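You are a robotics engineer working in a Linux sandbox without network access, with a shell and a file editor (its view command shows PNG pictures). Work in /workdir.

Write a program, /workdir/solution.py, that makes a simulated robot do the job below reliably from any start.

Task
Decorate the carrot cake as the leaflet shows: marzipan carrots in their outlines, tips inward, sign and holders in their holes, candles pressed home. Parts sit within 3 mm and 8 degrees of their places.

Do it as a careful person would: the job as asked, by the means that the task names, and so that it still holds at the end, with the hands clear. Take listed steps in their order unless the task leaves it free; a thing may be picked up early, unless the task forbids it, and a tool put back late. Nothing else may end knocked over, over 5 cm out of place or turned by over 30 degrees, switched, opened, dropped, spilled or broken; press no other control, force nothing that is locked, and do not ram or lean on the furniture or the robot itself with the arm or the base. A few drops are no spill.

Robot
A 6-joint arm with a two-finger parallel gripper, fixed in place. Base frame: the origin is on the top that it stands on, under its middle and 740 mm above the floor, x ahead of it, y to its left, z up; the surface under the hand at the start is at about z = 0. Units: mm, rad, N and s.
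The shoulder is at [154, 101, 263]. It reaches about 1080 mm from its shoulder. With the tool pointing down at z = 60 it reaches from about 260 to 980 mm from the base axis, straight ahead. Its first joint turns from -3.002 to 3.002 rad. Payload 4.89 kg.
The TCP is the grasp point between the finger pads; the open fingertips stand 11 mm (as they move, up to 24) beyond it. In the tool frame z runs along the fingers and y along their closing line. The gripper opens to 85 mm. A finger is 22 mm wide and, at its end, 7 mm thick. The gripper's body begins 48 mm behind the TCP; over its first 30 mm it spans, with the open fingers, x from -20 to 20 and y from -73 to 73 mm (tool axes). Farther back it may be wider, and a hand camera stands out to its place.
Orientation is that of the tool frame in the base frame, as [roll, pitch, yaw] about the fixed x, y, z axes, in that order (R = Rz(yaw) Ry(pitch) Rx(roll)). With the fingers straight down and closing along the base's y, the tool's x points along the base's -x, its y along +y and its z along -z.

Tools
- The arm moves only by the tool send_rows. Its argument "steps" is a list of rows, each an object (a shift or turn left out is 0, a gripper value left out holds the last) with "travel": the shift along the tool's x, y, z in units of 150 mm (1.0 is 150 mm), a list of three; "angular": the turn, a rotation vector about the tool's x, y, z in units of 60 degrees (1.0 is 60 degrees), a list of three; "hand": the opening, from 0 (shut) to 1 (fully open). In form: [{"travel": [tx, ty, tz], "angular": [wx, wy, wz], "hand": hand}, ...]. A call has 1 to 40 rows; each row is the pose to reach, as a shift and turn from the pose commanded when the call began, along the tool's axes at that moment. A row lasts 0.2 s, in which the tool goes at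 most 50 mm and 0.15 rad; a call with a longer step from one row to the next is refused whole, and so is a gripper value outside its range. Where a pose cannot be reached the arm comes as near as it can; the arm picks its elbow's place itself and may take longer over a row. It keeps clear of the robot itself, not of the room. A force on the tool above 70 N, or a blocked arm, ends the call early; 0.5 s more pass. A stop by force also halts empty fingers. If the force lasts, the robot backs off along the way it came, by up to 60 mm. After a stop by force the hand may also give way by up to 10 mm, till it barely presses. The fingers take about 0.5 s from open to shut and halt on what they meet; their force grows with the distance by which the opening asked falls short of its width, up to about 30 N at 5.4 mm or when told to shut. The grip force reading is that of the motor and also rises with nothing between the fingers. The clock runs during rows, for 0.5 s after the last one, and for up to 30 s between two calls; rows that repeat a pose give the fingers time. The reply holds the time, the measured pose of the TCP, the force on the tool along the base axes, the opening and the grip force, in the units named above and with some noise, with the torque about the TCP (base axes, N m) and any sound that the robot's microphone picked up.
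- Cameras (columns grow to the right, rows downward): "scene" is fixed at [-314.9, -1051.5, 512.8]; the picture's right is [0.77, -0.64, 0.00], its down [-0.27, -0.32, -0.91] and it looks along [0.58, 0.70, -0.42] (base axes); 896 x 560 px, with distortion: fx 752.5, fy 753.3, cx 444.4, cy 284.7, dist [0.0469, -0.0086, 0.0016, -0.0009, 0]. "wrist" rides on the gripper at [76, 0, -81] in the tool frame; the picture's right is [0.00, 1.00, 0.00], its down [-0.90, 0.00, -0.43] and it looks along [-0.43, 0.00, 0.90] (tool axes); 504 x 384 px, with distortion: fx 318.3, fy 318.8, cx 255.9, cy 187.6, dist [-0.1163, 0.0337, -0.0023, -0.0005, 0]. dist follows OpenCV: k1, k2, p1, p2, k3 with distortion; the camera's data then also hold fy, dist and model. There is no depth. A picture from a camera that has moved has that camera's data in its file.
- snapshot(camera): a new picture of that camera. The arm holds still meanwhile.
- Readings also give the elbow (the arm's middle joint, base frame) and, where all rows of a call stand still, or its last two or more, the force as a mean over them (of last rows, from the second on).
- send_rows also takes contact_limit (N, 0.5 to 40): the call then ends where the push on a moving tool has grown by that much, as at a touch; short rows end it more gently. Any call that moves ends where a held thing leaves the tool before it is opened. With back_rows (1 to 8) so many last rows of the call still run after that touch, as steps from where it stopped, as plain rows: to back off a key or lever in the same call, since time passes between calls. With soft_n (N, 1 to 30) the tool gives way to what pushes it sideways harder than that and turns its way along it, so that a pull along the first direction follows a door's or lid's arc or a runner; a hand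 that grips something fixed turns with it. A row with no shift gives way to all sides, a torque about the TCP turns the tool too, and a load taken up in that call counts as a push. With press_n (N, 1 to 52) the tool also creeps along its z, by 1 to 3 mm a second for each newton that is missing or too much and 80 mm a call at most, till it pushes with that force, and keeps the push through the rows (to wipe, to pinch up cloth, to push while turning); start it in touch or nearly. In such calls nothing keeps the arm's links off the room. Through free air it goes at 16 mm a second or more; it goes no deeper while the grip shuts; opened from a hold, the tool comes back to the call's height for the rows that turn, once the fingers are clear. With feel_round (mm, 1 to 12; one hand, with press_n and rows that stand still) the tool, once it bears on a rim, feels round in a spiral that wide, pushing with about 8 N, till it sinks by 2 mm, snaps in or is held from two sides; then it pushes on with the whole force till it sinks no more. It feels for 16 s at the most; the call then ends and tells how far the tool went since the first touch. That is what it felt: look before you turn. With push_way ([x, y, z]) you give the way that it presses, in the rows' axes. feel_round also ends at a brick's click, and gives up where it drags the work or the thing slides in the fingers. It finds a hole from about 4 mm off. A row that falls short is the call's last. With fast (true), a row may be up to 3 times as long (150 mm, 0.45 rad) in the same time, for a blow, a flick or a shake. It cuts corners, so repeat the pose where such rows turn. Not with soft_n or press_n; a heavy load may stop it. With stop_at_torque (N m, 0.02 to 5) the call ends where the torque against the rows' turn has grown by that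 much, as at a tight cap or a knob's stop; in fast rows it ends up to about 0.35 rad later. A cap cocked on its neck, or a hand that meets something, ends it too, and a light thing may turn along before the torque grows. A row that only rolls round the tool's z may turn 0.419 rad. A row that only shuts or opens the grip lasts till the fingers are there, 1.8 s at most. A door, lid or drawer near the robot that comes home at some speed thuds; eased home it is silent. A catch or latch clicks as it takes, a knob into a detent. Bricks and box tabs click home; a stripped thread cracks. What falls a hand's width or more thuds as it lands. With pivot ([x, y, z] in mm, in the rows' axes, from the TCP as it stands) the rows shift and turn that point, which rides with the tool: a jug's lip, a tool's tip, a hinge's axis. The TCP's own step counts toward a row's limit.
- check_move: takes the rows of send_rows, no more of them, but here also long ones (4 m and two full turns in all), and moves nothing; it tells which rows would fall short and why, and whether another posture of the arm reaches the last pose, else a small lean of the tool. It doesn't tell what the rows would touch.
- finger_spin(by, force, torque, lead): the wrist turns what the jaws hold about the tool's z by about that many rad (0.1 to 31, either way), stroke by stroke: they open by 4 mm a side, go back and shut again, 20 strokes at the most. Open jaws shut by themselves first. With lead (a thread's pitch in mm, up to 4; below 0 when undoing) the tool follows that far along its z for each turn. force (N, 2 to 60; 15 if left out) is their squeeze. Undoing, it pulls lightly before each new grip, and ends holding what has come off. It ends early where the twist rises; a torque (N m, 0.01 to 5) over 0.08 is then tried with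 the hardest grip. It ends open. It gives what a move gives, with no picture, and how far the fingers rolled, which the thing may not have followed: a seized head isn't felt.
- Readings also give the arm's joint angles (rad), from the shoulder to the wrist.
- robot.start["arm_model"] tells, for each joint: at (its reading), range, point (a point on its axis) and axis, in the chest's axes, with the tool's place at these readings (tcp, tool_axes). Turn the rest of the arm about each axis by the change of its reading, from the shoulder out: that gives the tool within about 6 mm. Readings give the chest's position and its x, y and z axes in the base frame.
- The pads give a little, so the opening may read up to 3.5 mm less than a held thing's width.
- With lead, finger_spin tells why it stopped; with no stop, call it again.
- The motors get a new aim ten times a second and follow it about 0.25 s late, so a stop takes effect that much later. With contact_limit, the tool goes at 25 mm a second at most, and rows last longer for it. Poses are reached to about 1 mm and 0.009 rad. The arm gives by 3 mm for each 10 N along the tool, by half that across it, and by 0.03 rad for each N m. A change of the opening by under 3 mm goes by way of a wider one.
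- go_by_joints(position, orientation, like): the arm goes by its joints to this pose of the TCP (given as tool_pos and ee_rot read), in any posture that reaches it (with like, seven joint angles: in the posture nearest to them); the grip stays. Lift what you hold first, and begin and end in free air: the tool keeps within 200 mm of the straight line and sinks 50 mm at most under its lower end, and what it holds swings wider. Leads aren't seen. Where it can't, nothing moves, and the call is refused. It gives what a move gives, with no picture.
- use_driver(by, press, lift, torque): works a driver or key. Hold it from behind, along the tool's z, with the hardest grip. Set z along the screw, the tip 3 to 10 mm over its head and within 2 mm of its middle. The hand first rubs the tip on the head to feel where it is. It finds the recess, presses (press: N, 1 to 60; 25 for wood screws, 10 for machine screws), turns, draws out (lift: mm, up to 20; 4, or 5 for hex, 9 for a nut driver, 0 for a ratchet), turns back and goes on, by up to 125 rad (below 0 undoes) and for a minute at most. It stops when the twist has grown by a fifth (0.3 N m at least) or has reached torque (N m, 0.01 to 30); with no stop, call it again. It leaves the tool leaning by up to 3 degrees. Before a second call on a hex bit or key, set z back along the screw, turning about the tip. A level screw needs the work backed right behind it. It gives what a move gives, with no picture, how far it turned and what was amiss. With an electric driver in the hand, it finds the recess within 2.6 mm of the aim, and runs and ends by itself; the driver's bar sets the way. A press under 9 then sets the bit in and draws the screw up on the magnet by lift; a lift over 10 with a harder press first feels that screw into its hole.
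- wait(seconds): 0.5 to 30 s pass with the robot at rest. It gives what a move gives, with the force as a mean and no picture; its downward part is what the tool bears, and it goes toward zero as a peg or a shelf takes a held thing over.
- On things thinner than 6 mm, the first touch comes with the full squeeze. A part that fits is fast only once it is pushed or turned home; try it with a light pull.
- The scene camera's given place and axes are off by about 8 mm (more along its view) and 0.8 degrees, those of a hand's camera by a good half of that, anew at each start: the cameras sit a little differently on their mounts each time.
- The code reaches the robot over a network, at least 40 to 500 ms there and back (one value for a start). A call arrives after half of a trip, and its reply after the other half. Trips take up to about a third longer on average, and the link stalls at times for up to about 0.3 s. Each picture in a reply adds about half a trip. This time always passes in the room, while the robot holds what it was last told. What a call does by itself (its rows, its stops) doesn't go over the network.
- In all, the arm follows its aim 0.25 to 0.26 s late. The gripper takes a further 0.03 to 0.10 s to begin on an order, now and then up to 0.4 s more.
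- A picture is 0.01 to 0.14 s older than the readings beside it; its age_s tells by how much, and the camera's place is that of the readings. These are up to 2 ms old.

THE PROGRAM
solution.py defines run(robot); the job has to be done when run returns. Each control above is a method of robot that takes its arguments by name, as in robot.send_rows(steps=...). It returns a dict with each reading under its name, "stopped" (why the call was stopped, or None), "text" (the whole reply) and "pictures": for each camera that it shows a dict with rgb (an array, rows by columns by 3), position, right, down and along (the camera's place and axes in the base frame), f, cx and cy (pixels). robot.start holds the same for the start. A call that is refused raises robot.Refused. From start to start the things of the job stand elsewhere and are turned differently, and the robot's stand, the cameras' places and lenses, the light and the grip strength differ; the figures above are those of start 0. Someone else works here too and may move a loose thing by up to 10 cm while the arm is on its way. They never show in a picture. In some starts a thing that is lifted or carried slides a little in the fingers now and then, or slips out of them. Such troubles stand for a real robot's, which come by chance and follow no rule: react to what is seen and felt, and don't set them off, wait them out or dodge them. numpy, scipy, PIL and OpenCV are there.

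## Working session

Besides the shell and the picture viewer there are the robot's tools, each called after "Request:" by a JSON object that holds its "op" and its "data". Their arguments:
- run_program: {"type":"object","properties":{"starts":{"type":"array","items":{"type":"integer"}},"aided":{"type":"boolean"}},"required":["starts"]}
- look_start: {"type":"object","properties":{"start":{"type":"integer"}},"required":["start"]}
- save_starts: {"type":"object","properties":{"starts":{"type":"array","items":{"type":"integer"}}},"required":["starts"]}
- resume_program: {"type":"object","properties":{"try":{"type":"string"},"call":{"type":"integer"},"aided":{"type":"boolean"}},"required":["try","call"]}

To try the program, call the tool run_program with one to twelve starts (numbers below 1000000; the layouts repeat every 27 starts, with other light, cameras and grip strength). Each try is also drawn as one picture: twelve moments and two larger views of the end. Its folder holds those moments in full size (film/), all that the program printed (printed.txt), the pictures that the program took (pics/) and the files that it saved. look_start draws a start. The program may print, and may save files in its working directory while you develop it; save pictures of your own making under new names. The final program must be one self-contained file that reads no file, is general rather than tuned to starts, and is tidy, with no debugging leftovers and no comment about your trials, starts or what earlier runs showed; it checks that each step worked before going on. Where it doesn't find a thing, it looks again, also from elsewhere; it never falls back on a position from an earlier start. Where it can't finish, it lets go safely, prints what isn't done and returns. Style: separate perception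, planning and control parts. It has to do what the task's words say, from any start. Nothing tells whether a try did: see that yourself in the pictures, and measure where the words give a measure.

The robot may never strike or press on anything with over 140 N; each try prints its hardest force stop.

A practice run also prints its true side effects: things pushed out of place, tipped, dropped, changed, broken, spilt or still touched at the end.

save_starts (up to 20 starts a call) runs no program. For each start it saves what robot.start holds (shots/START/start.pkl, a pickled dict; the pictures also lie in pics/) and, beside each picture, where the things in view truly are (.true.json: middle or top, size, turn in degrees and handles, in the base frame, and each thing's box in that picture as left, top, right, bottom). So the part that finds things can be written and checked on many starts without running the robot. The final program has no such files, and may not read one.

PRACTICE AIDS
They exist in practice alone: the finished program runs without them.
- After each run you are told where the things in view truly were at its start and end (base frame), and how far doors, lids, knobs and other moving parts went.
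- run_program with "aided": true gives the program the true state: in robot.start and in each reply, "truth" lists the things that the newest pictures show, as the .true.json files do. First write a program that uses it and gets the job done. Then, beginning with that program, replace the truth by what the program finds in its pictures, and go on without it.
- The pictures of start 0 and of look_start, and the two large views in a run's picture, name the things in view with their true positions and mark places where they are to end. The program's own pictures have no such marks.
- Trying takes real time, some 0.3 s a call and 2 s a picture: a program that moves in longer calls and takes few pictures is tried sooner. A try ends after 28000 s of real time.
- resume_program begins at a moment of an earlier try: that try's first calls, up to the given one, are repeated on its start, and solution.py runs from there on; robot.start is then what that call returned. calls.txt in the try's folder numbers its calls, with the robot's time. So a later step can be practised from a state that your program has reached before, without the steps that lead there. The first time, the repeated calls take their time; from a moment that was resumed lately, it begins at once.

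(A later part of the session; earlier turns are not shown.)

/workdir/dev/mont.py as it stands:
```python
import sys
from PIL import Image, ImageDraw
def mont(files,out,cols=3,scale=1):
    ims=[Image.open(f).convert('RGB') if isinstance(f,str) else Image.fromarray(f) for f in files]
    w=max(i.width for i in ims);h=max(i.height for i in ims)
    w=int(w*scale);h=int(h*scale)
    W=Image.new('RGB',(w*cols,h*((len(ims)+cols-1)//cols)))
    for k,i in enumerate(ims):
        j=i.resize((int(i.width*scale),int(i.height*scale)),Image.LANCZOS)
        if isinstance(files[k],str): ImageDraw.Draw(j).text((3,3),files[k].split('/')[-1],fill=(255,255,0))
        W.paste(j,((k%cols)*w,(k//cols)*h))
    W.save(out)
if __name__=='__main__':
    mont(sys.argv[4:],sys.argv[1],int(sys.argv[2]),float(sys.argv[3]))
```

```bash
cd /workdir; cat src/30_plan_arm.py src/32_plan_path.py src/34_plan_grasp.py src/40_arm.py
```

```text
# ======================================================================================
# Planning
# ======================================================================================


class Kinematics:
    """Closed-form kinematics of the arm in its elbow-up posture."""

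    def __init__(self, start):
        model = start["arm_model"]
        joints = [0, 1, 3, 4, 5, 6]
        point, axis = np.array(model["point"])[joints], np.array(model["axis"])[joints]
        self.low, self.high = np.array(model["range"])[joints].T + [[0.06], [-0.06]]
        self.low[4], self.high[4] = 35 * DEG, 142 * DEG
        self.root = point[0] + start["chest position"]
        self.upper_side, self.fore_side, self.wrist_side = (point[[1, 2, 4]] - point[0]) @ axis[1]
        self.upper = np.linalg.norm(np.cross(point[2] - point[1], axis[1]))
        self.fore = gap(point[3], point[2])
        self.wrist = abs((point[5] - point[4]) @ axis[4])
        self.tool = (np.array(model["tcp"]) - point[4]) @ axis[5]

    @staticmethod
    def _heading(angle):
        """The level unit vectors along and beside the arm's plane."""
        cos, sin, zero = np.cos(angle), np.sin(angle), np.zeros_like(angle)
        return np.stack([cos, sin, zero], axis=-1), np.stack([-sin, cos, zero], axis=-1)

    def joints(self, poses):
        """Joint angles for tool poses, and whether each is in reach."""
        x_axis, z_axis = poses[..., :3, 0], poses[..., :3, 2]
        wrist = poses[..., :3, 3] - self.tool * z_axis - self.root
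        side = self.wrist_side / np.maximum(np.hypot(wrist[..., 0], wrist[..., 1]), 1e-6)
        q0 = np.arctan2(wrist[..., 1], wrist[..., 0]) - np.arcsin(np.minimum(side, 1))
        ahead, beside = self._heading(q0)
        q4 = angle_between(z_axis, beside)
        link = unit(np.cross(z_axis, beside))
        end = wrist - self.wrist * link
        out, up = dot(end, ahead), end[..., 2]
        bend = (out ** 2 + up ** 2 - self.upper ** 2 - self.fore ** 2) / (2 * self.upper * self.fore)
        q2 = np.arccos(np.clip(bend, -1, 1))
        q1 = np.arctan2(out, up) - np.arctan2(self.fore * np.sin(q2), self.upper + self.fore * np.cos(q2))
        q3 = q1 + q2 - np.arctan2(-link[..., 2], dot(link, ahead))
        q5 = np.arctan2(dot(x_axis, np.cross(link, z_axis)), -dot(x_axis, link))
        q = np.stack([q0, q1, q2, q3, q4, q5], axis=-1)
        return q, (side < 0.9) & (bend < 0.97) & np.all((q > self.low) & (q < self.high), axis=-1)

    def _chain(self, q):
        ahead, beside = self._heading(q[..., 0])
        _, q1, q2, q3, q4, q5 = np.moveaxis(q[..., None], -2, 0)
        elbow = self.root + self.upper * (np.sin(q1) * ahead + np.cos(q1) * Z)
        end = elbow + self.fore * (np.sin(q1 + q2) * ahead + np.cos(q1 + q2) * Z)
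        link = np.cos(q1 + q2 - q3) * ahead - np.sin(q1 + q2 - q3) * Z
        z_axis = np.sin(q4) * np.cross(beside, link) + np.cos(q4) * beside
        x_axis = np.sin(q5) * np.cross(link, z_axis) - np.cos(q5) * link
        return beside, elbow, end, link, x_axis, z_axis

    def poses(self, q):
        beside, _, end, link, x_axis, z_axis = self._chain(q)
        position = end + self.wrist_side * beside + self.wrist * link + self.tool * z_axis
        return pose_of(np.stack([x_axis, np.cross(z_axis, x_axis), z_axis], axis=-1), position)

    def spheres(self, q):
        """Centres and radii of spheres that cover the links from the upper arm to the wrist."""
        beside, elbow, end, link, _, z_axis = self._chain(q)
        upper, fore, wrist = (side * beside for side in (self.upper_side, self.fore_side, self.wrist_side))
        centre = end + wrist + self.wrist * link
        limbs = [((self.root + elbow) / 2 + upper, elbow + upper, 58, 4),
                 (elbow + fore, end + fore, 42, 14),
                 (end + fore - 22 * beside, end + wrist, 44, 5),
                 (end + wrist - 22 * link, centre, 44, 4),
                 (centre - 22 * z_axis, centre + 50 * z_axis, 44, 3)]
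        centres = np.concatenate([np.linspace(a, b, count, axis=-2) for a, b, _, count in limbs], axis=-2)
        return centres, np.concatenate([np.full(count, radius) for _, _, radius, count in limbs])



class Trouble(Exception):
    """A step did not go as planned."""


class Missing(Exception):
    """A thing that the job needs cannot be found."""


@dataclass
class Hand:
    """The hand's opening and, in the tool's frame, points on what it holds."""

    opening: float
    load: np.ndarray = field(default_factory=lambda: np.zeros((0, 3)))

    @property
    def points(self):
        return np.concatenate([finger_points(round(self.opening)), self.load])

    @property
    def spheres(self):
        return hand_spheres(round(self.opening))

    def lowest(self, poses):
        spheres = carry(poses, self.spheres[:, :3])[..., 2] - self.spheres[:, 3]
        return np.minimum(carry(poses, self.points)[..., 2].min(axis=-1), spheres.min(axis=-1))


class Paths:
    """Plans motions of the arm that keep clear of everything in the world."""

    ROW_SHIFT, ROW_TURN = 42.0, 0.12
    TRAVEL_MARGIN = 14.0
    JOINT_EFFORT = np.array([1.5, 1.5, 1.5, 0.8, 0.8, 0.6])

    def __init__(self, kinematics, world):
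        self.kinematics, self.world = kinematics, world
        self.random = np.random.default_rng(0)

    def slack(self, poses, hand, solids, most=20.0):
        """Free room round fingers, hand and arm beyond what each needs; -inf out of reach."""
        q, reached = self.kinematics.joints(poses)
        centres, radii = self.kinematics.spheres(q)
        bodies = [(carry(poses, hand.points), 0.0, 0.0, 4.0),
                  (carry(poses, hand.spheres[:, :3]), hand.spheres[:, 3], 3.0, 6.0),
                  (centres, radii, 8.0, 8.0)]
        room = np.where(reached, most, -np.inf)
        for points, radius, from_things, from_stand in bodies:
            for group, need in ((solids, from_things), (ROBOT_STAND, from_stand)):
                room = np.minimum(room, clearance(group, points, most + need, radius) - need)
        return room

    def effort(self, start, q):
        return np.linalg.norm((q - start) * self.JOINT_EFFORT, axis=-1)

    def _rows(self, waypoints, fineness=1):
        """Tool poses along straight lines in joint space."""
        rows = []
        for a, b in zip(waypoints, waypoints[1:]):
            poses = self.kinematics.poses(np.linspace(a, b, 9))
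            steps = inverse(poses[:-1]) @ poses[1:]
            count = 8 * max(np.linalg.norm(steps[:, :3, 3], axis=1).max() / self.ROW_SHIFT,
                            np.linalg.norm(rotation_vector(steps), axis=1).max() / self.ROW_TURN)
            rows.append(np.linspace(a, b, fineness * int(np.ceil(count)) + 1)[1:])
        return self.kinematics.poses(np.concatenate(rows))

    def _raised(self, pose, hand, solids, height):
        """Joint angles as far above a pose as is free, up to where the hand clears `height`."""
        rise = np.linspace(0, max(height - hand.lowest(pose), 0), 9)
        poses = shift(rise[:, None] * Z) @ pose
        room = self.slack(poses, hand, solids)
        q = self.kinematics.joints(poses)[0]
        free = (room > min(room[0], self.TRAVEL_MARGIN) - 0.5) & (np.abs(q[:, 5] - q[0, 5]) < 1)
        return q[max(np.cumprod(free).sum() - 1, 0)]

    def route(self, start, goal, hand):
        """Rows from one tool pose to another, over the loose things unless the way is short; or None."""
        solids, ends = self.world.solids(), np.stack([start, goal])
        first, last = self.kinematics.joints(ends)[0]
        end_room = np.maximum(self.slack(ends, hand, solids), -20)
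        low = min(hand.lowest(ends).min(), CLUTTER_HEIGHT) - 12
        near = gap(start[:3, 3], goal[:3, 3]) < 160
        heights = [0] * near + [CLUTTER_HEIGHT + 15, 180, 250]
        raised = [[self._raised(end, hand, solids, height) for end in ends] for height in heights]
        for attempt in range(160):
            a, b = raised[attempt % len(raised)]
            spread = 0.6 * np.sqrt(attempt // len(raised) / 40)
            via = (a + b) / 2 + spread * self.random.normal(size=6) * [0.8, 0.5, 0.5, 1, 1, 0.5]
            waypoints = [first, a, via, b, last] if spread else [first, a, b, last]
            poses = self._rows(waypoints, fineness=2)
            from_ends = np.linalg.norm(poses[:, None, :3, 3] - ends[:, :3, 3], axis=-1)
            need = np.minimum((end_room + 0.1 * from_ends).min(axis=1), self.TRAVEL_MARGIN) - 1
            if np.all(hand.lowest(poses) > low) and np.all(self.slack(poses, hand, solids) > need):
                return self._rows(waypoints)
        return None

    def viewpoints(self, start, target, distance, hand, mount, earlier=(), lean=15 * DEG, height=45.0, roll=0.0):
        """Tool poses from which the hand's camera sees a point, best first.

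        They look from about `lean` off the vertical and keep the hand above `height`. They look from
        another side than the earlier views did, with the camera turned by at least `roll` from those.
        """
        tilts = [np.eye(4)] + [turn(axis, angle * DEG) for axis in (X, Y) for angle in (-40, -20, 20, 40)]
        spins = turn(Z, np.arange(18) * 20 * DEG)
        tools = (spins[:, None] @ TOOL_DOWN @ np.array(tilts)).reshape(-1, 4, 4)
        aims = unit([[0, -0.1, 1], [-0.28, -0.15, 1], [0.28, -0.15, 1], [0, -0.28, 1]])
        cameras = np.repeat(tools @ mount, len(aims), axis=0)
        rays = (cameras[:, :3, :3] @ np.tile(aims, (len(tools), 1))[..., None])[..., 0]
        cameras[:, :3, 3] = target - distance * rays
        poses = cameras @ inverse(mount)
        q, reached = self.kinematics.joints(poses)
        cost = self.effort(self.kinematics.joints(start)[0], q) + 3 * np.abs(angle_between(rays, -Z) - lean)
        cost += angle_between(poses[:, :3, 2], -Z) + 0.2 * (np.arange(len(poses)) % len(aims) > 0)
        for view in earlier:
            cost += 14 * np.maximum(38 * DEG - angle_between(rays, target - view.eye), 0)
            cost += 6 * np.maximum(roll - np.linalg.norm(rotation_vector(inverse(view.camera) @ cameras), axis=1), 0)
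        under = [part for part in self.world.parts if part.seat is not None or gap(part.position, target) < 15]
        usable = reached & (hand.lowest(poses) > height)
        usable[usable] = self.world.in_sight(cameras[usable, :3, 3], target + 8 * Z, under, skip=25, margin=6)
        order, solids = np.flatnonzero(usable)[np.argsort(cost[usable])], self.world.solids()
        for batch in np.array_split(order, len(order) // 40 + 1):
            if len(batch):
                yield from poses[batch][self.slack(poses[batch], hand, solids) > self.TRAVEL_MARGIN]


LEAST_ROOM = 1.0


def grasps_of(grip):
    """Tool poses in a thing's frame for a grip, their costs, and a number that equally turned ones share."""
    spins, pitches = np.array(list(grip.spins)) * DEG, np.arange(24) * 15 * DEG
    turns = (turn(Z, spins)[:, None] @ turn(Y, pitches)).reshape(-1, 4, 4)
    tip, short = fingertip(min(grip.width, 16) if grip.rough else grip.width), 4.5 * grip.rough
    depths = np.r_[np.arange(-1 - short, 5.1, 1.2), 7, 9, 13, 17]
    pads = grid([-8.5, -7, -5, -2.5, 0, 2.5, 5, 7, 8.5], [0], tip - depths)
    poses = (turns[:, None] @ shift(-pads)).reshape(-1, 4, 4)
    x, _, z = np.moveaxis(carry(inverse(poses), np.linspace(-0.5, 0.5, 9)[:, None] * grip.length * Z), -1, 0)
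    inside = np.minimum(PAD_HALF_WIDTH - np.abs(x), tip - z)
    hold = np.mean(ramp(inside, -0.5 - 1.5 * short, 2.5) + 0.25 * ramp(inside, 2.5, 7), axis=1) / 1.25
    costs = 5 * (1 - hold) + 0.03 * np.abs(x.mean(axis=1))
    costs += np.repeat(list(grip.spins.values()), len(pitches) * len(pads))
    firm = hold > 0.25
    return grip.frame @ poses[firm], costs[firm], np.flatnonzero(firm) // len(pads)


def rough_grips(part):
    """Level pinches from any side, which only serve to bring a thing to open ground."""
    thickest = part.pose @ part.kind.grips[0].frame
    lengthwise = frame_along(thickest[:3, 2] * [1, 1, 0] + 1e-3 * X, thickest[:3, 3])
    for skew in np.array([0, 20, -20, 40, -40, 60, -60]) * DEG:
        frame = inverse(part.pose) @ lengthwise @ turn(X, skew)
        across = carry(inverse(frame), part.kind.points)[:, 1]
        if np.ptp(across) < FULL_OPENING - 6:
            frame = frame @ shift((across.min() + across.max()) / 2 * Y)
            yield Grip(frame, 6, np.ptp(across), SKEW_SPIN, rough=True)


def tilt_cost(z_up):
    """What it costs to lean the tool, by the upward share of its z axis."""
    return 0.8 * np.arccos(np.clip(-z_up, -1, 1)) ** 2


def tightness(room):
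    """What it costs to have so little room round the hand."""
    return np.where(room > LEAST_ROOM, 0.6 * np.maximum(2.2 - room, 0) + 0.02 * np.maximum(10 - room, 0), np.inf)


def backed(tool, distances):
    return tool[..., None, :, :] @ shift(-np.array(distances, float)[:, None] * Z)


def cheapest(costs, groups):
    """The index of the cheapest in each group, cheapest first."""
    order = np.argsort(costs)
    return order[np.sort(np.unique(groups[order], return_index=True)[1])]


@dataclass
class Pick:
    """How to take a thing: the grip, the tool's pose in the thing's frame and the opening to come with."""

    grip: Grip
    grasp: np.ndarray
    opening: float


@dataclass
class Put:
    """Where to let a thing go: its pose, and the seat (-1 for none) that is `drop` mm below that."""

    pose: np.ndarray
    seat: int
    drop: float


@dataclass
class Goals:
    """Poses in which a thing may be let go, with their costs, seats (-1 for none) and drop heights."""

    poses: np.ndarray
    costs: np.ndarray
    seats: np.ndarray
    drops: np.ndarray

    def put(self, index):
        return Put(self.poses[index], self.seats[index], self.drops[index])


class Grasps:
    """Chooses how to pinch a thing so that it can be both taken and put where it is to go."""

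    STAND_OFF = 70.0
    LET_GO = 8.0

    def __init__(self, paths):
        self.paths, self.world, self.kinematics = paths, paths.world, paths.kinematics

    def way_out(self, part):
        """The shift that frees a thing: along its axis out of a hole, else straight up."""
        sunk = clearance(self.world.solids(part), carry(part.pose, part.kind.skin), 1) < -7
        return (part.kind.depth + 12) * part.pose[:3, 2] if sunk else 14 * Z

    def way_in(self, kind, poses, seats):
        """The shifts from the poses of letting go up to where the thing hovers before."""
        return np.where(np.asarray(seats)[..., None] < 0, 40 * Z, (kind.depth + 25) * poses[..., :3, 2])

    def seats(self, kind):
        """The free places on the cake."""
        taken = {part.seat for part in self.world.seated(kind)}
        spins = np.arange(0, 360, 15 if kind.round else 360) * DEG
        options = list(product(set(range(len(kind.seats))) - taken, kind.drops, spins))
        poses = [self.world.seat(kind, seat) @ shift(drop * Z) @ turn(Z, spin) for seat, drop, spin in options]
        seats, drops, _ = np.array(options).T
        return Goals(np.array(poses), np.array([kind.drops[drop] for drop in drops]), seats.astype(int), drops)

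    def _open_ground(self, solids, near):
        """Frames on bare, level ground that the hand can reach from most sides, the best ones near a point."""
        flat = grid(np.arange(-240, 111, 35), np.arange(-380, 381, 40))
        on_board = within(flat, 40 - BOARD_HALF, BOARD_HALF - 40)
        spots = self.world.board @ shift(np.c_[flat, BOARD_TOP * on_board])
        spots = spots[~within(flat, PAPER[0] - 35, PAPER[1] + 35)]
        spots = spots[clearance(solids, carry(spots, lathe((0, 6), (20, 6), (40, 6))), 6) > 5]
        frames = (spots[:, None] @ turn(Z, np.arange(8) * 45 * DEG)).reshape(-1, 4, 4)
        leans = turn(Y, np.array([-35, 0, 35]) * DEG)[:, None] @ TOOL_DOWN @ turn(Z, np.array([0, np.pi]))
        tools = backed(frames[:, None] @ shift(36 * Z) @ leans.reshape(-1, 4, 4), [0, self.STAND_OFF])
        reached = np.sum(self.paths.slack(tools, Hand(32), solids, 10).min(axis=2) > 4, axis=1)
        return frames[np.argsort(np.linalg.norm(frames[:, :3, 3] - near, axis=1) - 400 * reached)[:32]]

    def benches(self, kind, near, without=None):
        """Poses over open ground from which a thing falls so that it can be taken better."""
        spins = turn(Z, np.arange(0, 360, 180 if kind.round else 360) * DEG)
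        options = list(product(kind.falls, spins, (0.5, 4, 9)))
        poses = np.array([shift((kind.height(fall) + drop) * Z) @ fall @ spin for (fall, _), spin, drop in options])
        frames = self._open_ground(self.world.solids(without), near)
        costs, drops = np.tile(np.array([(cost + drop / 5, drop) for (_, cost), _, drop in options]).T, len(frames))
        return Goals((frames[:, None] @ poses).reshape(-1, 4, 4), costs, np.full(len(costs), -1), drops)

    def _candidates(self, part, grip, solids):
        """The grasps that point downward and leave room for the fingertips, cheapest first, in lots."""
        grasps, costs, groups = grasps_of(grip)
        tools, widths = part.pose @ grasps, (grip.width, min(grip.width, 16) if grip.rough else grip.width)
        tips = np.concatenate([finger_points(round(width))[:8] for width in widths])
        costs = costs + tilt_cost(tools[:, 2, 2]) + 2 * np.abs(tools[:, 2, 1])
        keep = (tools[:, 2, 2] < -0.15) & (np.abs(tools[:, 2, 1]) < 0.65) & self.kinematics.joints(tools)[1]
        keep[keep] = clearance(solids, carry(tools[keep], tips), 2) > LEAST_ROOM
        order = np.flatnonzero(keep)[np.argsort(costs[keep])]
        for first in range(0, len(order), 900):
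            lot = order[first:first + 900]
            yield grasps[lot], costs[lot], groups[lot]

    def _taking(self, part, width, grasps, solids):
        """What it costs to come in, pinch and leave by each grasp, and the opening to come with."""
        tools = part.pose @ grasps
        widest = np.ptp(part.kind.points @ grasps[:, :3, 1].T, axis=0)
        own = clearance(part.kind.solids, carry(grasps, finger_points(round(width))), 1)
        openings = np.minimum(width + np.array([16, 9, 5]), FULL_OPENING)
        rooms = [clearance(solids, carry(backed(tools, [0, 12]), finger_points(round(opening))), 10).min(axis=1)
                 for opening in openings]
        costs = np.where((widest < width + 3) | (own > 0), tightness(np.array(rooms)) + [[0], [0.4], [1.2]], np.inf)
        openings, costs = openings[costs.argmin(axis=0)], costs.min(axis=0)
        lifted = shift(self.way_out(part)) @ tools
        course = np.concatenate([backed(tools, [0, 35, self.STAND_OFF]), backed(lifted, [0, 25, 50])], axis=1)
        for opening in set(openings):
            some = (openings == opening) & np.isfinite(costs)
            costs[some] += 0.3 * tightness(self.paths.slack(course[some], Hand(opening), solids, 10).min(axis=1))
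        loads = carry(course[:, 3:] @ inverse(grasps)[:, None], part.kind.skin)
        return np.where(clearance(solids, loads, 1).min(axis=1) > -0.5, costs, np.inf), openings

    def room_to_put(self, tools, way_in, width, solids):
        """The least room that the hand has as it comes down to some poses, lets go and backs off."""
        entry = shift(way_in[:, None] * np.array([[0], [0.5], [1]])) @ tools[:, None]
        leaving = backed(tools, [0, 20, 45, self.STAND_OFF])
        return np.minimum(self.paths.slack(entry, Hand(width), solids, 10).min(axis=1),
                          self.paths.slack(leaving, Hand(width + self.LET_GO), solids, 10).min(axis=1))

    def _puts(self, kind, width, grasps, costs, groups, goals, starts, solids):
        """Pairs of a grasp's number and a put for which the hand has room, about the best first."""
        start_joints = self.kinematics.joints(starts)[0]
        tips = np.concatenate([finger_points(round(width + extra))[:8] for extra in (0, self.LET_GO)])
        x_up, y_up, z_up = (goals.poses[:, 2, :3] @ grasps[:, :3, axis].T for axis in range(3))
        bounds = costs + goals.costs[:, None] + tilt_cost(z_up) + 1.5 * np.maximum(-x_up, 0)
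        pairs = np.flatnonzero((z_up < -0.1) & (np.abs(y_up) < 0.85))
        pairs, tried = pairs[np.argsort(bounds.flat[pairs])], np.zeros(0, int)
        for first in range(0, min(len(pairs), 400000), 8000):
            goal, grasp = np.unravel_index(pairs[first:first + 8000], bounds.shape)
            tools, alike = goals.poses[goal] @ grasps[grasp], groups[grasp] * len(goals.poses) + goal
            q, reached = self.kinematics.joints(tools)
            room = clearance(solids, carry(tools, tips), 10)
            totals = bounds[goal, grasp] + tightness(room) + 0.15 * self.paths.effort(start_joints[grasp], q)
            usable = np.flatnonzero(reached & (room > LEAST_ROOM) & ~np.isin(alike, tried))
            usable = usable[cheapest(totals[usable], alike[usable])]
            for batch in filter(len, np.array_split(usable, len(usable) // 150 + 1)):
                tried = np.r_[tried, alike[batch]]
                way_in = self.way_in(kind, goals.poses[goal[batch]], goals.seats[goal[batch]])
                room = self.room_to_put(tools[batch], way_in, width, solids)
                for index in batch[np.argsort(totals[batch] + tightness(room))][:np.sum(room > LEAST_ROOM)]:
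                    yield grasp[index], goals.put(goal[index])
                if len(tried) > 5000:
                    return

    def picks(self, part, grip, goals):
        """Ways to take a thing by a grip after which it can be brought to one of the goals."""
        solids, offered = self.world.solids(part), set()
        for grasps, costs, groups in self._candidates(part, grip, solids):
            extra, openings = self._taking(part, grip.width, grasps, solids)
            grasps, costs, groups, openings = (values[np.isfinite(extra)]
                                               for values in (grasps, costs + extra, groups, openings))
            for index, _ in self._puts(part.kind, grip.width, grasps, costs, groups, goals, part.pose @ grasps, solids):
                if groups[index] not in offered:
                    offered.add(groups[index])
                    yield Pick(grip, grasps[index], openings[index])

    def puts(self, held, width, goals, tool):
        """Ways to bring the thing in the hand to one of the goals."""
        none, grasp = np.zeros(1, int), inverse(held.pose)[None]
        for _, put in self._puts(held.kind, width, grasp, none, none, goals, tool[None], self.world.solids()):
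            yield put


# ======================================================================================
# Control
# ======================================================================================


class Arm:
    """Moves the tool along poses given in the base frame, and reads the robot's senses."""

    def __init__(self, robot):
        self.robot, self.reading = robot, robot.start
        self.order = FULL_OPENING
        self.heard = ""

    @property
    def pose(self):
        return pose_of(Rotation.from_euler("xyz", self.reading["ee_rot"]).as_matrix(), self.reading["tool_pos"])

    @property
    def opening(self):
        return float(self.reading["opening"])

    @property
    def holding(self):
        return self.order == 0 and self.opening > 1.5

    def _steps(self, poses):
        """Rows for poses; their rotation vectors run on past half a turn without a jump."""
        moves = inverse(self.pose) @ poses
        steps, last = [], np.zeros(3)
        for move, vector in zip(moves, rotation_vector(moves)):
            last = min(vector, vector - 2 * np.pi * unit(vector), key=lambda option: gap(option, last))
            steps.append({"travel": (move[:3, 3] / 150).tolist(), "angular": (last / (60 * DEG)).tolist(),
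                          "hand": self.order / FULL_OPENING})
        return steps

    def _send(self, steps, **options):
        """Sends rows, and tells whether they were cut short."""
        try:
            self.reading = self.robot.send_rows(steps=steps, **options)
        except self.robot.Refused as refusal:
            raise Trouble(f"a move was refused: {refusal}") from refusal
        self.heard += "".join(line for line in self.reading["text"].splitlines() if "heard" in line)
        return bool(self.reading["stopped"]) or "out of reach" in self.reading["text"]

    def allows(self, poses):
        """Whether the robot itself finds all these poses in reach, one after the other."""
        chosen = np.unique(np.linspace(0, len(poses) - 1, 40).round().astype(int))
        try:
            return "fall short" not in self.robot.check_move(steps=self._steps(poses[chosen]))["text"]
        except self.robot.Refused:
            return False

    def follow(self, poses):
        """Goes through poses in free air."""
        while len(poses):
            turned = np.linalg.norm(rotation_vector(inverse(self.pose) @ poses[:39]), axis=1)
            count = max(int(np.cumprod(turned < 2.0).sum()), 1)
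            steps, poses = self._steps(poses[:count]), poses[count:]
            if self._send(steps if len(poses) else steps + steps[-1:]):
                raise Trouble(f"a move ended early: {self.reading['stopped'] or 'out of reach'}")

    def glide(self, goal, stride=12.0):
        """Goes straight to a pose in free air."""
        self.follow(straight(self.pose, goal, stride))

    def settle(self, goal, point):
        """Shifts the tool until a point that rides with it is where it would be at the goal."""
        for _ in range(4):
            miss = carry(goal, point) - carry(self.pose, point)
            if np.linalg.norm(miss) < 0.25:
                break
            self.follow(straight(self.pose, shift(miss) @ self.pose, 5.0))

    def feel(self, vector, limit, stride=1.0):
        """Shifts the tool slowly until its push has grown by `limit` N, and tells whether it did."""
        poses = straight(self.pose, shift(vector) @ self.pose, max(stride, np.linalg.norm(vector) / 38))
        steps = self._steps(poses)
        return self._send(steps + steps[-1:], contact_limit=limit)

    def open(self, opening):
        if abs(opening - self.order) > 0.5:
            self.order = opening
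            self._send(self._steps(self.pose[None]))

    def shut(self):
        self.open(0)

    def snapshot(self, mount):
        picture = self.robot.snapshot(camera="wrist")["pictures"]["wrist"]
        return View(picture, self.pose, self.opening, mount)

    def overview(self):
        return View(self.robot.snapshot(camera="scene")["pictures"]["scene"])
```

```bash
cd /workdir; cat src/20_view.py src/24_parts.py; cat dev/rec.py dev/lib.py
```

```text
# ======================================================================================
# Perception
# ======================================================================================


def ramp(values, low, high):
    """0 at `low`, 1 at `high`, and level beyond them."""
    return np.clip((values - low) / (high - low), 0, 1)


def band(values, middle, width):
    """1 within `width` of the middle, and 0 beyond twice that."""
    return ramp(np.abs(values - middle), 2 * width, width)


# Colours go by brightness and by tones: the logarithms of red and of blue over green, 0 for white.
TABLE_TONES = np.array([-0.10, -0.025])
COLOURS = {
    "wood": lambda light, red, blue: band(red, 0.29, 0.11) * band(blue, -0.38, 0.14),
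    "table": lambda light, red, blue: ramp(red, -0.02, -0.06) * band(blue, -0.03, 0.08) * ramp(light, 40, 70),
    "cream": lambda light, red, blue: band(red, 0.03, 0.06) * band(blue, -0.06, 0.08) * ramp(light, 90, 130),
    "ring": lambda light, red, blue: ramp(red - blue, 0.33, 0.83) * ramp(red, 0.06, 0.18),
    "outline": lambda light, red, blue: ramp(-red - blue, 0.12, 0.85) * ramp(red, 0.04, -0.02),
    "orange": lambda light, red, blue: ramp(red, 0.38, 0.58) * ramp(blue, -0.3, -0.55),
    "green": lambda light, red, blue: ramp(red, -0.05, -0.3) * ramp(blue, -0.15, -0.35),
    "pink": lambda light, red, blue: ramp(red, 0.15, 0.45) * ramp(blue, 0.0, 0.2),
    "blue": lambda light, red, blue: ramp(blue - red, 0.3, 0.55),
    "stripes": lambda light, red, blue: np.maximum(ramp(blue - red, 0.15, 0.3), COLOURS["white"](light, red, blue)),
    "white": lambda light, red, blue: (ramp(red, -0.075, -0.03) * ramp(red, 0.16, 0.07) * ramp(light, 25, 50)
                                       * ramp(blue + 0.8 * np.maximum(red - 0.02, 0), -0.055, -0.02)
                                       * ramp(blue, 0.1, 0.05)),
}


class View:
    """A picture with its camera's lens and pose."""

    def __init__(self, picture, tool=None, opening=None, mount=None):
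        self.rgb = picture["rgb"].astype(np.float32)
        self.focal = np.array([picture["f"], picture.get("fy", picture["f"])])
        self.centre = np.array([picture["cx"], picture["cy"]])
        self.lens = np.array(picture.get("dist", np.zeros(5)), float)
        self.size = np.array(self.rgb.shape[1::-1])
        self.tool, self.opening = tool, opening
        self.cast, self.colours = np.array([0.02, -0.05]), {}
        if tool is None:
            axes = np.stack([picture[name] for name in ("right", "down", "along")], axis=1)
            self.camera = pose_of(Rotation.from_matrix(axes).as_matrix(), picture["position"])
        else:
            self.camera = tool @ mount

    @property
    def eye(self):
        return self.camera[:3, 3]

    def project(self, points, camera=None):
        """Pixels of points; those far outside the field of view land far outside the picture."""
        camera = self.camera if camera is None else camera
        local = (points - camera[:3, 3]) @ camera[:3, :3]
        x, y = np.moveaxis(local[..., :2] / np.maximum(local[..., 2:], 1e-3), -1, 0)
        k1, k2, p1, p2, k3 = self.lens
        square = np.minimum(x * x + y * y, 1.6)
        gain = 1 + square * (k1 + square * (k2 + square * k3)) + 2 * np.clip(p1 * y + p2 * x, -0.1, 0.1)
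        return self.centre + self.focal * np.stack([x * gain + p2 * square, y * gain + p1 * square], axis=-1)

    def rays(self, pixels):
        (fx, fy), (cx, cy) = self.focal, self.centre
        matrix = np.array([[fx, 0, cx], [0, fy, cy], [0, 0, 1]])
        flat = cv2.undistortPoints(np.array(pixels, float).reshape(-1, 1, 2), matrix, self.lens)[:, 0]
        return unit(np.c_[flat, np.ones(len(flat))] @ self.camera[:3, :3].T)

    def on_level(self, pixels, height):
        rays = self.rays(pixels)
        return self.eye + rays * (height - self.eye[2]) / np.minimum(rays[:, 2:], -1e-3)

    def scale(self, point):
        """Pixels for each mm at a point."""
        return self.focal[0] / max((point - self.eye) @ self.camera[:3, 2], 1.0)

    @staticmethod
    def read(image, pixels):
        """Values between the pixels of an image, 0 outside it."""
        where = np.clip(pixels, -9, 9999).astype(np.float32).reshape(-1, pixels.shape[-2], 2)
        values = cv2.remap(image, where, None, cv2.INTER_LINEAR)
        return values.reshape(pixels.shape[:-1] + image.shape[2:])

    @cached_property
    def tones(self):
        """Brightness, and the logarithms of red and of blue over green."""
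        red, green, blue = np.moveaxis(cv2.GaussianBlur(self.rgb, (0, 0), 0.6) + 4, -1, 0)
        return green, np.log(red / green), np.log(blue / green)

    def colour(self, name):
        """How well each pixel fits a colour, from 0 to 1."""
        key = (name, *self.cast)
        if key not in self.colours:
            light, red, blue = self.tones
            fit = COLOURS[name](light, red - self.cast[0], blue - self.cast[1])
            if name == "white":
                fit = np.where(self.rgb.max(axis=-1) > 251, self._highlights(), fit)
            self.colours[key] = fit.astype(np.float32)
        return self.colours[key]

    def _highlights(self):
        """Overexposed patches that are too small to be the paper or the icing."""
        glaring = (self.rgb.max(axis=-1) > 251).astype(np.uint8)
        size = int(22 * self.focal[0] / max(self.eye[2] - 20, 100))
        wide = cv2.morphologyEx(glaring, cv2.MORPH_OPEN, cv2.getStructuringElement(cv2.MORPH_ELLIPSE, (size, size)))
        _, patches = cv2.connectedComponents(glaring)
        return ~np.isin(patches, patches[wide > 0]) & (self.rgb.min(axis=-1) > 225)

    def uncovered(self, shapes, margin):
        """1 where none of some convex shapes, each given by points, comes within `margin` pixels."""
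        mask = np.ones(self.rgb.shape[:2], np.uint8)
        for points in shapes:
            if np.all((points - self.eye) @ self.camera[:3, 2] > 5):
                cv2.fillConvexPoly(mask, cv2.convexHull(np.round(self.project(points)).astype(np.int32)), 0)
        return cv2.erode(mask, np.ones((2 * margin + 1,) * 2, np.uint8)).astype(np.float32)

    @cached_property
    def clear(self):
        """1 where the hand does not hide the view, else 0."""
        if self.tool is None:
            return self.uncovered([], 0)
        boxes = [corners(low, high) for low, high in finger_boxes(self.opening)]
        boxes += [box * [1, -1, 1] for box in boxes] + [corners([-20, -66, -70], [20, 66, -46])]
        return self.uncovered([carry(self.tool, box) for box in boxes], 4)


@dataclass
class Marks:
    """Points of a thing that a view shows at some pixels, as measured along some directions."""

    view: View
    points: np.ndarray
    pixels: np.ndarray
    directions: np.ndarray
    weight: float = 1.0

    def misfit(self, pose):
        return dot(self.view.project(carry(pose, self.points)) - self.pixels, self.directions)

    def slopes(self, pose, frame):
        """How the misfit grows as the thing shifts and turns along a frame's axes."""
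        points = carry(pose, self.points)
        moved = self.view.project(points + 0.01 * frame[:3, :3].T[:, None]) - self.view.project(points)
        along = dot(moved, self.directions).T / 0.01
        return np.c_[along, np.cross(carry(inverse(frame), points), along)]


@dataclass
class Belief:
    """A pose that a thing is thought to have, with spreads of shift and turn along a frame's axes."""

    pose: np.ndarray
    spread: np.ndarray
    axes: np.ndarray = field(default_factory=lambda: np.eye(4))

    def rows(self, pose):
        """Slopes and misfits, for nudges of the pose."""
        to_axes = self.axes[:3, :3].T
        off = np.r_[to_axes @ (pose - self.pose)[:3, 3], to_axes @ rotation_vector(pose @ inverse(self.pose))]
        spread = np.asarray(self.spread, float)
        return np.kron(np.eye(2), to_axes @ pose[:3, :3]) / spread[:, None], off / spread


def robust_weights(marks, misfit, tolerance):
    return marks.weight / np.sqrt(1 + (misfit / tolerance) ** 2)


def solve(rows):
    """The step that removes most of the misfit, for pairs of slopes and misfits."""
    slopes, misfits = map(np.concatenate, zip(*rows))
    return -np.linalg.lstsq(slopes, misfits, rcond=None)[0]


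def adjust(pose, all_marks, belief, tolerance):
    """The pose that best agrees with marks and belief; misfits beyond `tolerance` px count for less."""
    for _ in range(2):
        rows = [belief.rows(pose)]
        for marks in all_marks:
            misfit = marks.misfit(pose)
            weights = robust_weights(marks, misfit, tolerance)
            rows.append((marks.slopes(pose, pose) * weights[:, None], misfit * weights))
        pose = nudged(pose, solve(rows))
    return pose


def along_polygon(vertices, spacing):
    """Evenly spaced points on a closed polygon, and its direction at each."""
    points, directions = [], []
    for a, b in zip(vertices, np.roll(vertices, -1, axis=0)):
        count = max(round(gap(a, b) / spacing), 1)
        points.append(a + (b - a) * ((np.arange(count) + 0.5) / count)[:, None])
        directions.append(np.tile(unit(b - a), (count, 1)))
    return np.concatenate(points), np.concatenate(directions)


def normals_in(view, points, directions):
    """Unit vectors in the picture at right angles to lines through points."""
    along = unit(view.project(points + 0.1 * directions) - view.project(points))
    return along[:, ::-1] * [1, -1]


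def silhouette(view, kind, pose, spacing=2.5):
    """Points round a thing's outline in a view, with their outward normals and their pieces' numbers."""
    hulls, found = [], []
    for _, points in kind.pieces:
        pixels = view.project(carry(pose, points))
        ring = cv2.convexHull(pixels.astype(np.float32), returnPoints=False)[:, 0]
        ring = np.r_[ring, ring[0]]
        edges = np.diff(pixels[ring], axis=0)
        run = np.r_[0, np.cumsum(np.linalg.norm(edges, axis=1))]
        count = int(np.clip(run[-1] / spacing, 6, 90))
        stops = (np.arange(count) + 0.5) * run[-1] / count
        edge = np.clip(np.searchsorted(run, stops) - 1, 0, len(edges) - 1)
        share = ((stops - run[edge]) / np.maximum(np.diff(run)[edge], 1e-9))[:, None]
        outward = unit(edges)[:, ::-1] * [1, -1]
        hulls.append((outward, dot(outward, pixels[ring[:-1]])))
        found.append(((1 - share) * points[ring[edge]] + share * points[ring[edge + 1]], outward[edge]))
    points, normals = map(np.concatenate, zip(*found))
    piece = np.repeat(np.arange(len(found)), [len(some) for some, _ in found])
    beyond, outer = view.project(carry(pose, points)) + normals, np.ones(len(points), bool)
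    for number, (outward, offsets) in enumerate(hulls):
        outer &= (piece == number) | ((beyond @ outward.T - offsets).max(axis=1) > 0.5)
    return points[outer], normals[outer], piece[outer]


def edge_marks(view, kind, pose, reach, world=None):
    """Where a thing's outline shows, up to `reach` px from where it should, and how well each point fits."""
    points, normals, piece = silhouette(view, kind, pose)
    placed = carry(pose, points)
    pixels = view.project(placed)
    seen = view.read(view.clear, pixels) > 0.9
    if world is not None:
        seen &= world.in_sight(view.eye, placed + 0.7 * Z, world.near(kind, pose[:3, 3], 20)[:1])
    points, normals, piece, pixels = points[seen], normals[seen], piece[seen], pixels[seen]
    if not len(points):
        return Marks(view, points, pixels, normals), np.zeros(0)
    steps = np.arange(-reach - 3, reach + 3.1, 0.5)
    lines = pixels[:, None] + normals[:, None] * steps[:, None]
    rgb, own = view.read(view.rgb, lines), np.zeros(lines.shape[:2])
    colours = np.array([colour for colour, _ in kind.pieces])[piece]
    for colour in set(colours):
        own[colours == colour] = view.read(view.colour(colour), lines[colours == colour])
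    own = ndimage.uniform_filter1d(own, 5, axis=1)
    drop = np.clip(own[:, 2:-10] - own[:, 10:-2], 0, 1)
    change = np.linalg.norm(rgb[:, 8:-4] - rgb[:, 4:-8], axis=-1) / (rgb[:, 6:-6].mean(axis=-1) + 30)
    strength, offsets = np.sqrt(change) * (drop + 0.15), steps[6:-6]
    best = (strength * np.exp(-0.5 * (offsets / (1.5 * reach)) ** 2)).argmax(axis=1)
    near = np.abs(np.arange(len(offsets)) - best[:, None]) <= 3
    peak = np.maximum(change - 0.6 * (change * near).max(axis=1, keepdims=True), 0) * near
    offset = peak @ offsets / np.maximum(peak.sum(axis=1), 1e-9)
    rows = np.arange(len(best))
    certainty = ramp(change[rows, best], 0.02, 0.1) * (0.25 + 0.75 * ramp(drop[rows, best], 0.05, 0.45))
    marks = Marks(view, points, pixels + normals * offset[:, None], normals, certainty)
    return marks, certainty * np.exp(-0.5 * (offset / 0.8) ** 2)


def agreement(views, kind, pose, world=None):
    """How well each point of a thing's outline that is in sight fits the views, from 0 to 1."""
    return np.concatenate([edge_marks(view, kind, pose, 2, world)[1] for view in views])


def fit_part(views, kind, belief, world=None, reaches=(4, 3, 2, 1.5, 1)):
    """The pose near a believed one at which a thing's outline fits the views, and its score from 0 to 1."""
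    pose = belief.pose
    for reach in reaches:
        found = [edge_marks(view, kind, pose, max(reach * view.scale(pose[:3, 3]), 1.5), world)[0] for view in views]
        pose = adjust(pose, [marks for marks in found if len(marks.points)], belief, 0.4 * reach)
    fits = agreement(views, kind, pose, world)
    return pose, fits.sum() / max(len(fits), 25)


def peaks(view, kind, world):
    """Rays through the middles of patches that have a kind's colour and lie in the work area."""
    scale = view.focal[0] / max(view.eye[2] - 20, 100)
    patch = cv2.GaussianBlur(view.colour(kind.colour) * view.clear, (0, 0), 3.5 * scale)
    size = 2 * int(7 * scale) + 1
    rows, columns = np.nonzero((patch == cv2.dilate(patch, np.ones((size, size), np.uint8))) & (patch > 0.22))
    if not len(rows):
        return np.zeros((0, 3))
    pixels = np.c_[columns, rows][np.argsort(-patch[rows, columns])]
    return view.rays(pixels)[within(carry(inverse(world.board), view.on_level(pixels, 10))[:, :2], *WORK_AREA)]


def guesses(views, kind, world, eye, ray):
    """For each way of lying, the pose on a ray that covers most of the kind's colours."""
    line = eye + ray * ((np.arange(min(eye[2] - 40, 130), 0, -1.5) - eye[2]) / min(ray[2], -0.2))[:, None]
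    above = line[:, 2] - world.ground(line)
    cores = [(colour, 0.5 * (points + points.mean(axis=0))[::3]) for colour, points in kind.pieces]
    spins = turn(Z, np.arange(24) * 15 * DEG)
    for rest in kind.rests + kind.leans:
        reached = np.flatnonzero(above < kind.height(rest))
        if not len(reached) or above[reached[0]] < kind.height(rest) - 12:
            continue
        poses = (shift(line[reached[0]]) @ spins @ rest)[:, None] @ shift(kind.middles)
        poses = poses.reshape(-1, 4, 4)
        cover = np.mean([view.read(view.colour(colour), view.project(carry(poses, core))).mean(axis=1)
                         for view in views for colour, core in cores], axis=0)
        if cover.max() > 0.3:
            yield poses[cover.argmax()]


def settled(views, kind, pose, score, world):
    """The fit with the thing at rest on the ground, if that suits the views about as well."""
    for rest in kind.rests:
        up = pose[:3, :3] @ rest[2, :3]
        level = np.cross(Z, pose[:3, 2])
        if kind.round and abs(rest[2, 2]) < 0.5:
            up = unit(np.cross(pose[:3, 2], level))
        if angle_between(up, Z) < (14 if kind.round else 25) * DEG:
            flat = pose_of(turn(unit(np.cross(up, Z)), angle_between(up, Z))[:3, :3] @ pose[:3, :3], pose[:3, 3])
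            flat[2, 3] = world.ground(pose[:3, 3]) + kind.height(rest)
            sunk = clearance(world.fixtures(), carry(flat, kind.points), 1) < -1.5
            if abs(flat[2, 3] - pose[2, 3]) < 3 and not sunk:
                fit = fit_part(views, kind, Belief(flat, [3, 3, 0.1, 0.003, 0.003, 0.2]), world, (1.5, 1))
                if fit[1] > score - 0.12:
                    return fit[0], max(fit[1], score) + 0.02
    return pose, score


def upright_frame(kind, pose):
    """The pose of a round thing with its y axis level, if it lies; any other pose as it is."""
    return frame_along(pose[:3, 2], pose[:3, 3]) if kind.round and abs(pose[2, 2]) < 0.95 else pose


def nearest_spin(kind, pose, earlier):
    """The pose of a round thing turned about its axis as it was earlier; any other pose as it is."""
    relative = inverse(pose) @ earlier
    return pose @ turn(Z, kind.round * np.arctan2(relative[1, 0] - relative[0, 1], relative[0, 0] + relative[1, 1]))


def spot_parts(views, kind, world, near=None, reach=np.inf):
    """Loose things of a kind that some views show, as poses and scores, best first."""
    found = []
    for view in views:
        for ray in peaks(view, kind, world):
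            if near is not None and np.linalg.norm(np.cross(near - view.eye, ray)) > reach:
                continue
            line = view.eye + ray * np.arange(60, 600, 2.0)[:, None]
            if any(score > 0.55 and clearance(kind.solids, carry(inverse(pose), line), 2) < 1
                   for pose, score in found):
                continue
            fits = []
            for guess in guesses(views, kind, world, view.eye, ray):
                belief = Belief(guess, [4, 4, 3, 0.25, 0.25, 0.25])
                pose, score = fit_part(views, kind, belief, None, (4, 2.5, 1.5))
                fits.append((pose, score))
            fits = [fit_part(views, kind, Belief(pose, [3, 3, 3, 0.2, 0.2, 0.2]), world, (1.5, 1))
                    for pose, score in sorted(fits, key=lambda fit: -fit[1])[:3] if score > 0.25]
            fits = [settled(views, kind, *fit, world) for fit in fits]
            fits = [fit for fit in fits if abs(clearance(world.fixtures(), carry(fit[0], kind.points), 9)) < 4]
            if fits:
                found.append(max(fits, key=lambda fit: fit[1]))
    distinct = []
    for pose, score in sorted(found, key=lambda fit: -fit[1]):
        if all(gap(pose[:3, 3], other[:3, 3]) > 11 for other, _ in distinct):
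            distinct.append((pose, score))
    return distinct
import pickle,time,traceback,builtins
np.set_printoptions(suppress=True,linewidth=200,precision=1)
_f=open('log.txt','w')
def log(*a): _f.write(' '.join(map(str,a))+'\n'); _f.flush()
def print(*a): log('PRINT',*a); builtins.print(*a)
class Rec:
    """records calls"""
    def __init__(s,r): s.r=r; s.start=r.start; s.Refused=r.Refused; s.last=r.start; s.shots=[]; s.tag=''; s.truth=r.start.get('truth'); s.n=0; s.t0=time.time(); s.job=None
    def _note(s,name,L,extra=''):
        s.last=L; s.n+=1
        more=[l for l in L['text'].split('\n') if l.split(':')[0] not in('clock','tool_pos','ee_rot','force','ft_torque','opening','grasp_force','joint angles','elbow','chest position','chest axes',"joints allow a turn about the tool's z of")]
        log(f"   #{s.n} t={L['clock']}",name,extra,L['tool_pos'],np.degrees(L['ee_rot']).round(),'F',L['force'],'o',L['opening'],L['grasp_force'],('STOP '+str(L['stopped'])) if L['stopped'] else '',more or '')
        return L
    def send_rows(s,steps,**k): return s._note('rows',s.r.send_rows(steps=steps,**k),f'{len(steps)} {k or ""}')
    def wait(s,**k): return s._note('wait',s.r.wait(**k))
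    def check_move(s,**k):
        r=s.r.check_move(**k); s.n+=1
        if 'fall short' in r['text']: log(f'   #{s.n} check REFUSED',r['text'][:200])
        return r
    def snapshot(s,camera):
        r=s.r.snapshot(camera=camera); s.truth=r.get('truth'); s.n+=1; w=s.job.world; pk=lambda p:p and (p.kind.name,p.pose.copy(),p.seat,p.sure)
        tag=[f.name for f in traceback.extract_stack() if f.name in('_find_board','_find_cake','_calibrate','search','examine','confirm','track_cake','inspect','seat','set_down','take')]
        s.shots.append(dict(tag='/'.join(tag),n=s.n,camera=camera,picture=r['pictures'][camera],truth=s.truth,reading={k:v for k,v in s.last.items() if k not in('pictures','truth')},
            board=w.board,cake=w.cake,parts=[pk(p) for p in w.parts],held=pk(w.held),mount=s.job.scout.mount,cast=s.job.scout.cast))
        log(f'   #{s.n} snap',len(s.shots)-1,camera,s.shots[-1]['tag']); return r
    def save(s): pickle.dump(s.shots,open('shots.pkl','wb')); log('real',round(time.time()-s.t0),'cpu',round(time.process_time()),'shots',len(s.shots),'clock',s.last['clock'])
NAMES={'carrot':('marzipan carrot',[-5,0,0]),'holder':('candle holder',[0,0,-9.5]),'sign':('birthday sign',[0,0,-20]),'candle':('birthday candle',[0,0,0])}
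def vs_truth(kind,pose):
    if not R.truth: return ''
    name,mid=NAMES[kind.name]; c=carry(pose,mid); T=[t for t in R.truth if t['name']==name]
    if not T: return 'truth none'
    t=min(T,key=lambda t:gap(t['centre'],c)); return f"err {c-t['centre']} ttilt {t['tilt']} tyaw {t['yaw']}"
def desc(kind,pose):
    ax=pose[:3,2 if kind.round else 0]
    return f"{kind.name} {pose[:3,3]} tilt {np.degrees(angle_between(pose[:3,2],Z)):.0f} yaw {np.degrees(np.arctan2(ax[1],ax[0])):.0f} {vs_truth(kind,pose)}"
def delta(a,b): E=inverse(a)@b; return f"{E[:3,3]} {np.degrees(rotation_vector(E))}"
def lean(T): return '%d%s'%(np.degrees(angle_between(T[:3,2],-Z)),'^' if T[2,0]>0.1 else 'v' if T[2,0]<-0.1 else '')
def wrap(cls,name,after=None,before=None):
    f=getattr(cls,name)
    def g(self,*a,**k):
        if before: before(self,*a,**k)
        r=f(self,*a,**k)
        if after: after(self,r,*a,**k)
        return r
    setattr(cls,name,g)
def _bear(s,r,*a):
    log('BEARINGS mount',delta(CAMERA_MOUNT,s.mount),'cake',s.world.cake[:3,3],np.degrees(rotation_vector(s.world.cake)),'board',s.world.board[:2,3],[t for t in R.truth or [] if 'cake' in t['name']][:1] and [(t['centre'],t['yaw']) for t in R.truth if 'cake' in t['name']])
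wrap(Scout,'get_bearings',_bear)
wrap(Scout,'examine',lambda s,r,p:log('EXAMINE',desc(p.kind,p.pose) if r else f'{p.kind.name} {p.position} GONE'))
wrap(Scout,'confirm',lambda s,r,p,v:log('CONFIRM',desc(p.kind,p.pose)))
wrap(Scout,'cake_stayed',lambda s,r,v:r or log('CAKE NOT CONFIRMED'))
wrap(World,'move_cake',before=lambda s,p:log('CAKE',delta(s.cake,p)))
def _take(s,part,pick,views):
    g=pick.grip; c=carry(inverse(pick.grasp),g.frame[:3,3])
    log('TAKE',part.kind.name,'grip',part.kind.grips.index(g) if g in part.kind.grips else 'rough',f'w{g.width:.0f} o{pick.opening:.0f}',lean(part.pose@pick.grasp),f'pad({c[0]:.0f},{fingertip(g.width)-c[2]:.0f})')
wrap(Hands,'take',before=_take,after=lambda s,r,*a:log('TOOK',r,s.arm.opening))
wrap(Hands,'_hover',lambda s,r,g:log('HOVER seat',r.seat,'drop',r.drop,lean(s.arm.pose),'part tilt %.0f'%np.degrees(angle_between(r.pose[:3,2],Z))))
wrap(Hands,'_lower',lambda s,r,put,probe:log('LOWERED',r,probe,s.arm.heard))
def _report(s,part,pose,score):
    if part is s.world.held: log('INHAND %.2f'%score,'shift',(pose-part.pose)[:3,3],np.degrees(rotation_vector(pose@inverse(part.pose))),'prior',vs_truth(part.kind,s.arm.pose@part.pose))
    else: log('  SEATED',part.kind.name,part.seat,'%.2f'%score,delta(s.world.cake@part.kind.seats[part.seat],nearest_spin(part.kind,pose,s.world.cake)),vs_truth(part.kind,pose))
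Scout.report=_report
_run=run; _init=Job.__init__
def _ji(s,r): R.job=s; _init(s,r)
Job.__init__=_ji
def run(robot):
    global R
    R=Rec(robot)
    try: _run(R)
    except Exception: log(traceback.format_exc()); builtins.print('CRASHED')
    R.save()
import glob,sys,os
os.environ.setdefault('OMP_NUM_THREADS','1'); os.environ.setdefault('OPENBLAS_NUM_THREADS','1')
sys.path.insert(0,'/workdir/dev')
for _f in sorted(glob.glob('/workdir/src/*.py')): exec(compile(open(_f).read(),_f,'exec'))
import truth as TR, pickle, time
from mont import mont
np.set_printoptions(suppress=True,linewidth=200,precision=2)
def tboard(s):
    b,a=TR.board(s); return shift([*b,0])@turn(Z,a)
def runs(pat='01[01]'):
    R={}
    for d in sorted(glob.glob(f'/workdir/runs/{pat}_start*')): R[int(d.split('start')[-1])]=d
    return dict(sorted(R.items()))
def tool_of(r): return pose_of(Rotation.from_euler('xyz',r['ee_rot']).as_matrix(),r['tool_pos'])
def load(d,mount=None):
    S=pickle.load(open(d+'/shots.pkl','rb'))
    for x in S:
        x['view']=View(x['picture'],tool_of(x['reading']),x['reading']['opening'],CAMERA_MOUNT if mount is None else mount) if x['camera']=='wrist' else View(x['picture'])
    return S
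def alltruth(S):
    K={}
    for x in S:
        for t in x['truth'] or []: K[(t['name'],tuple(t['centre']))]=t
    return list(K.values())
```

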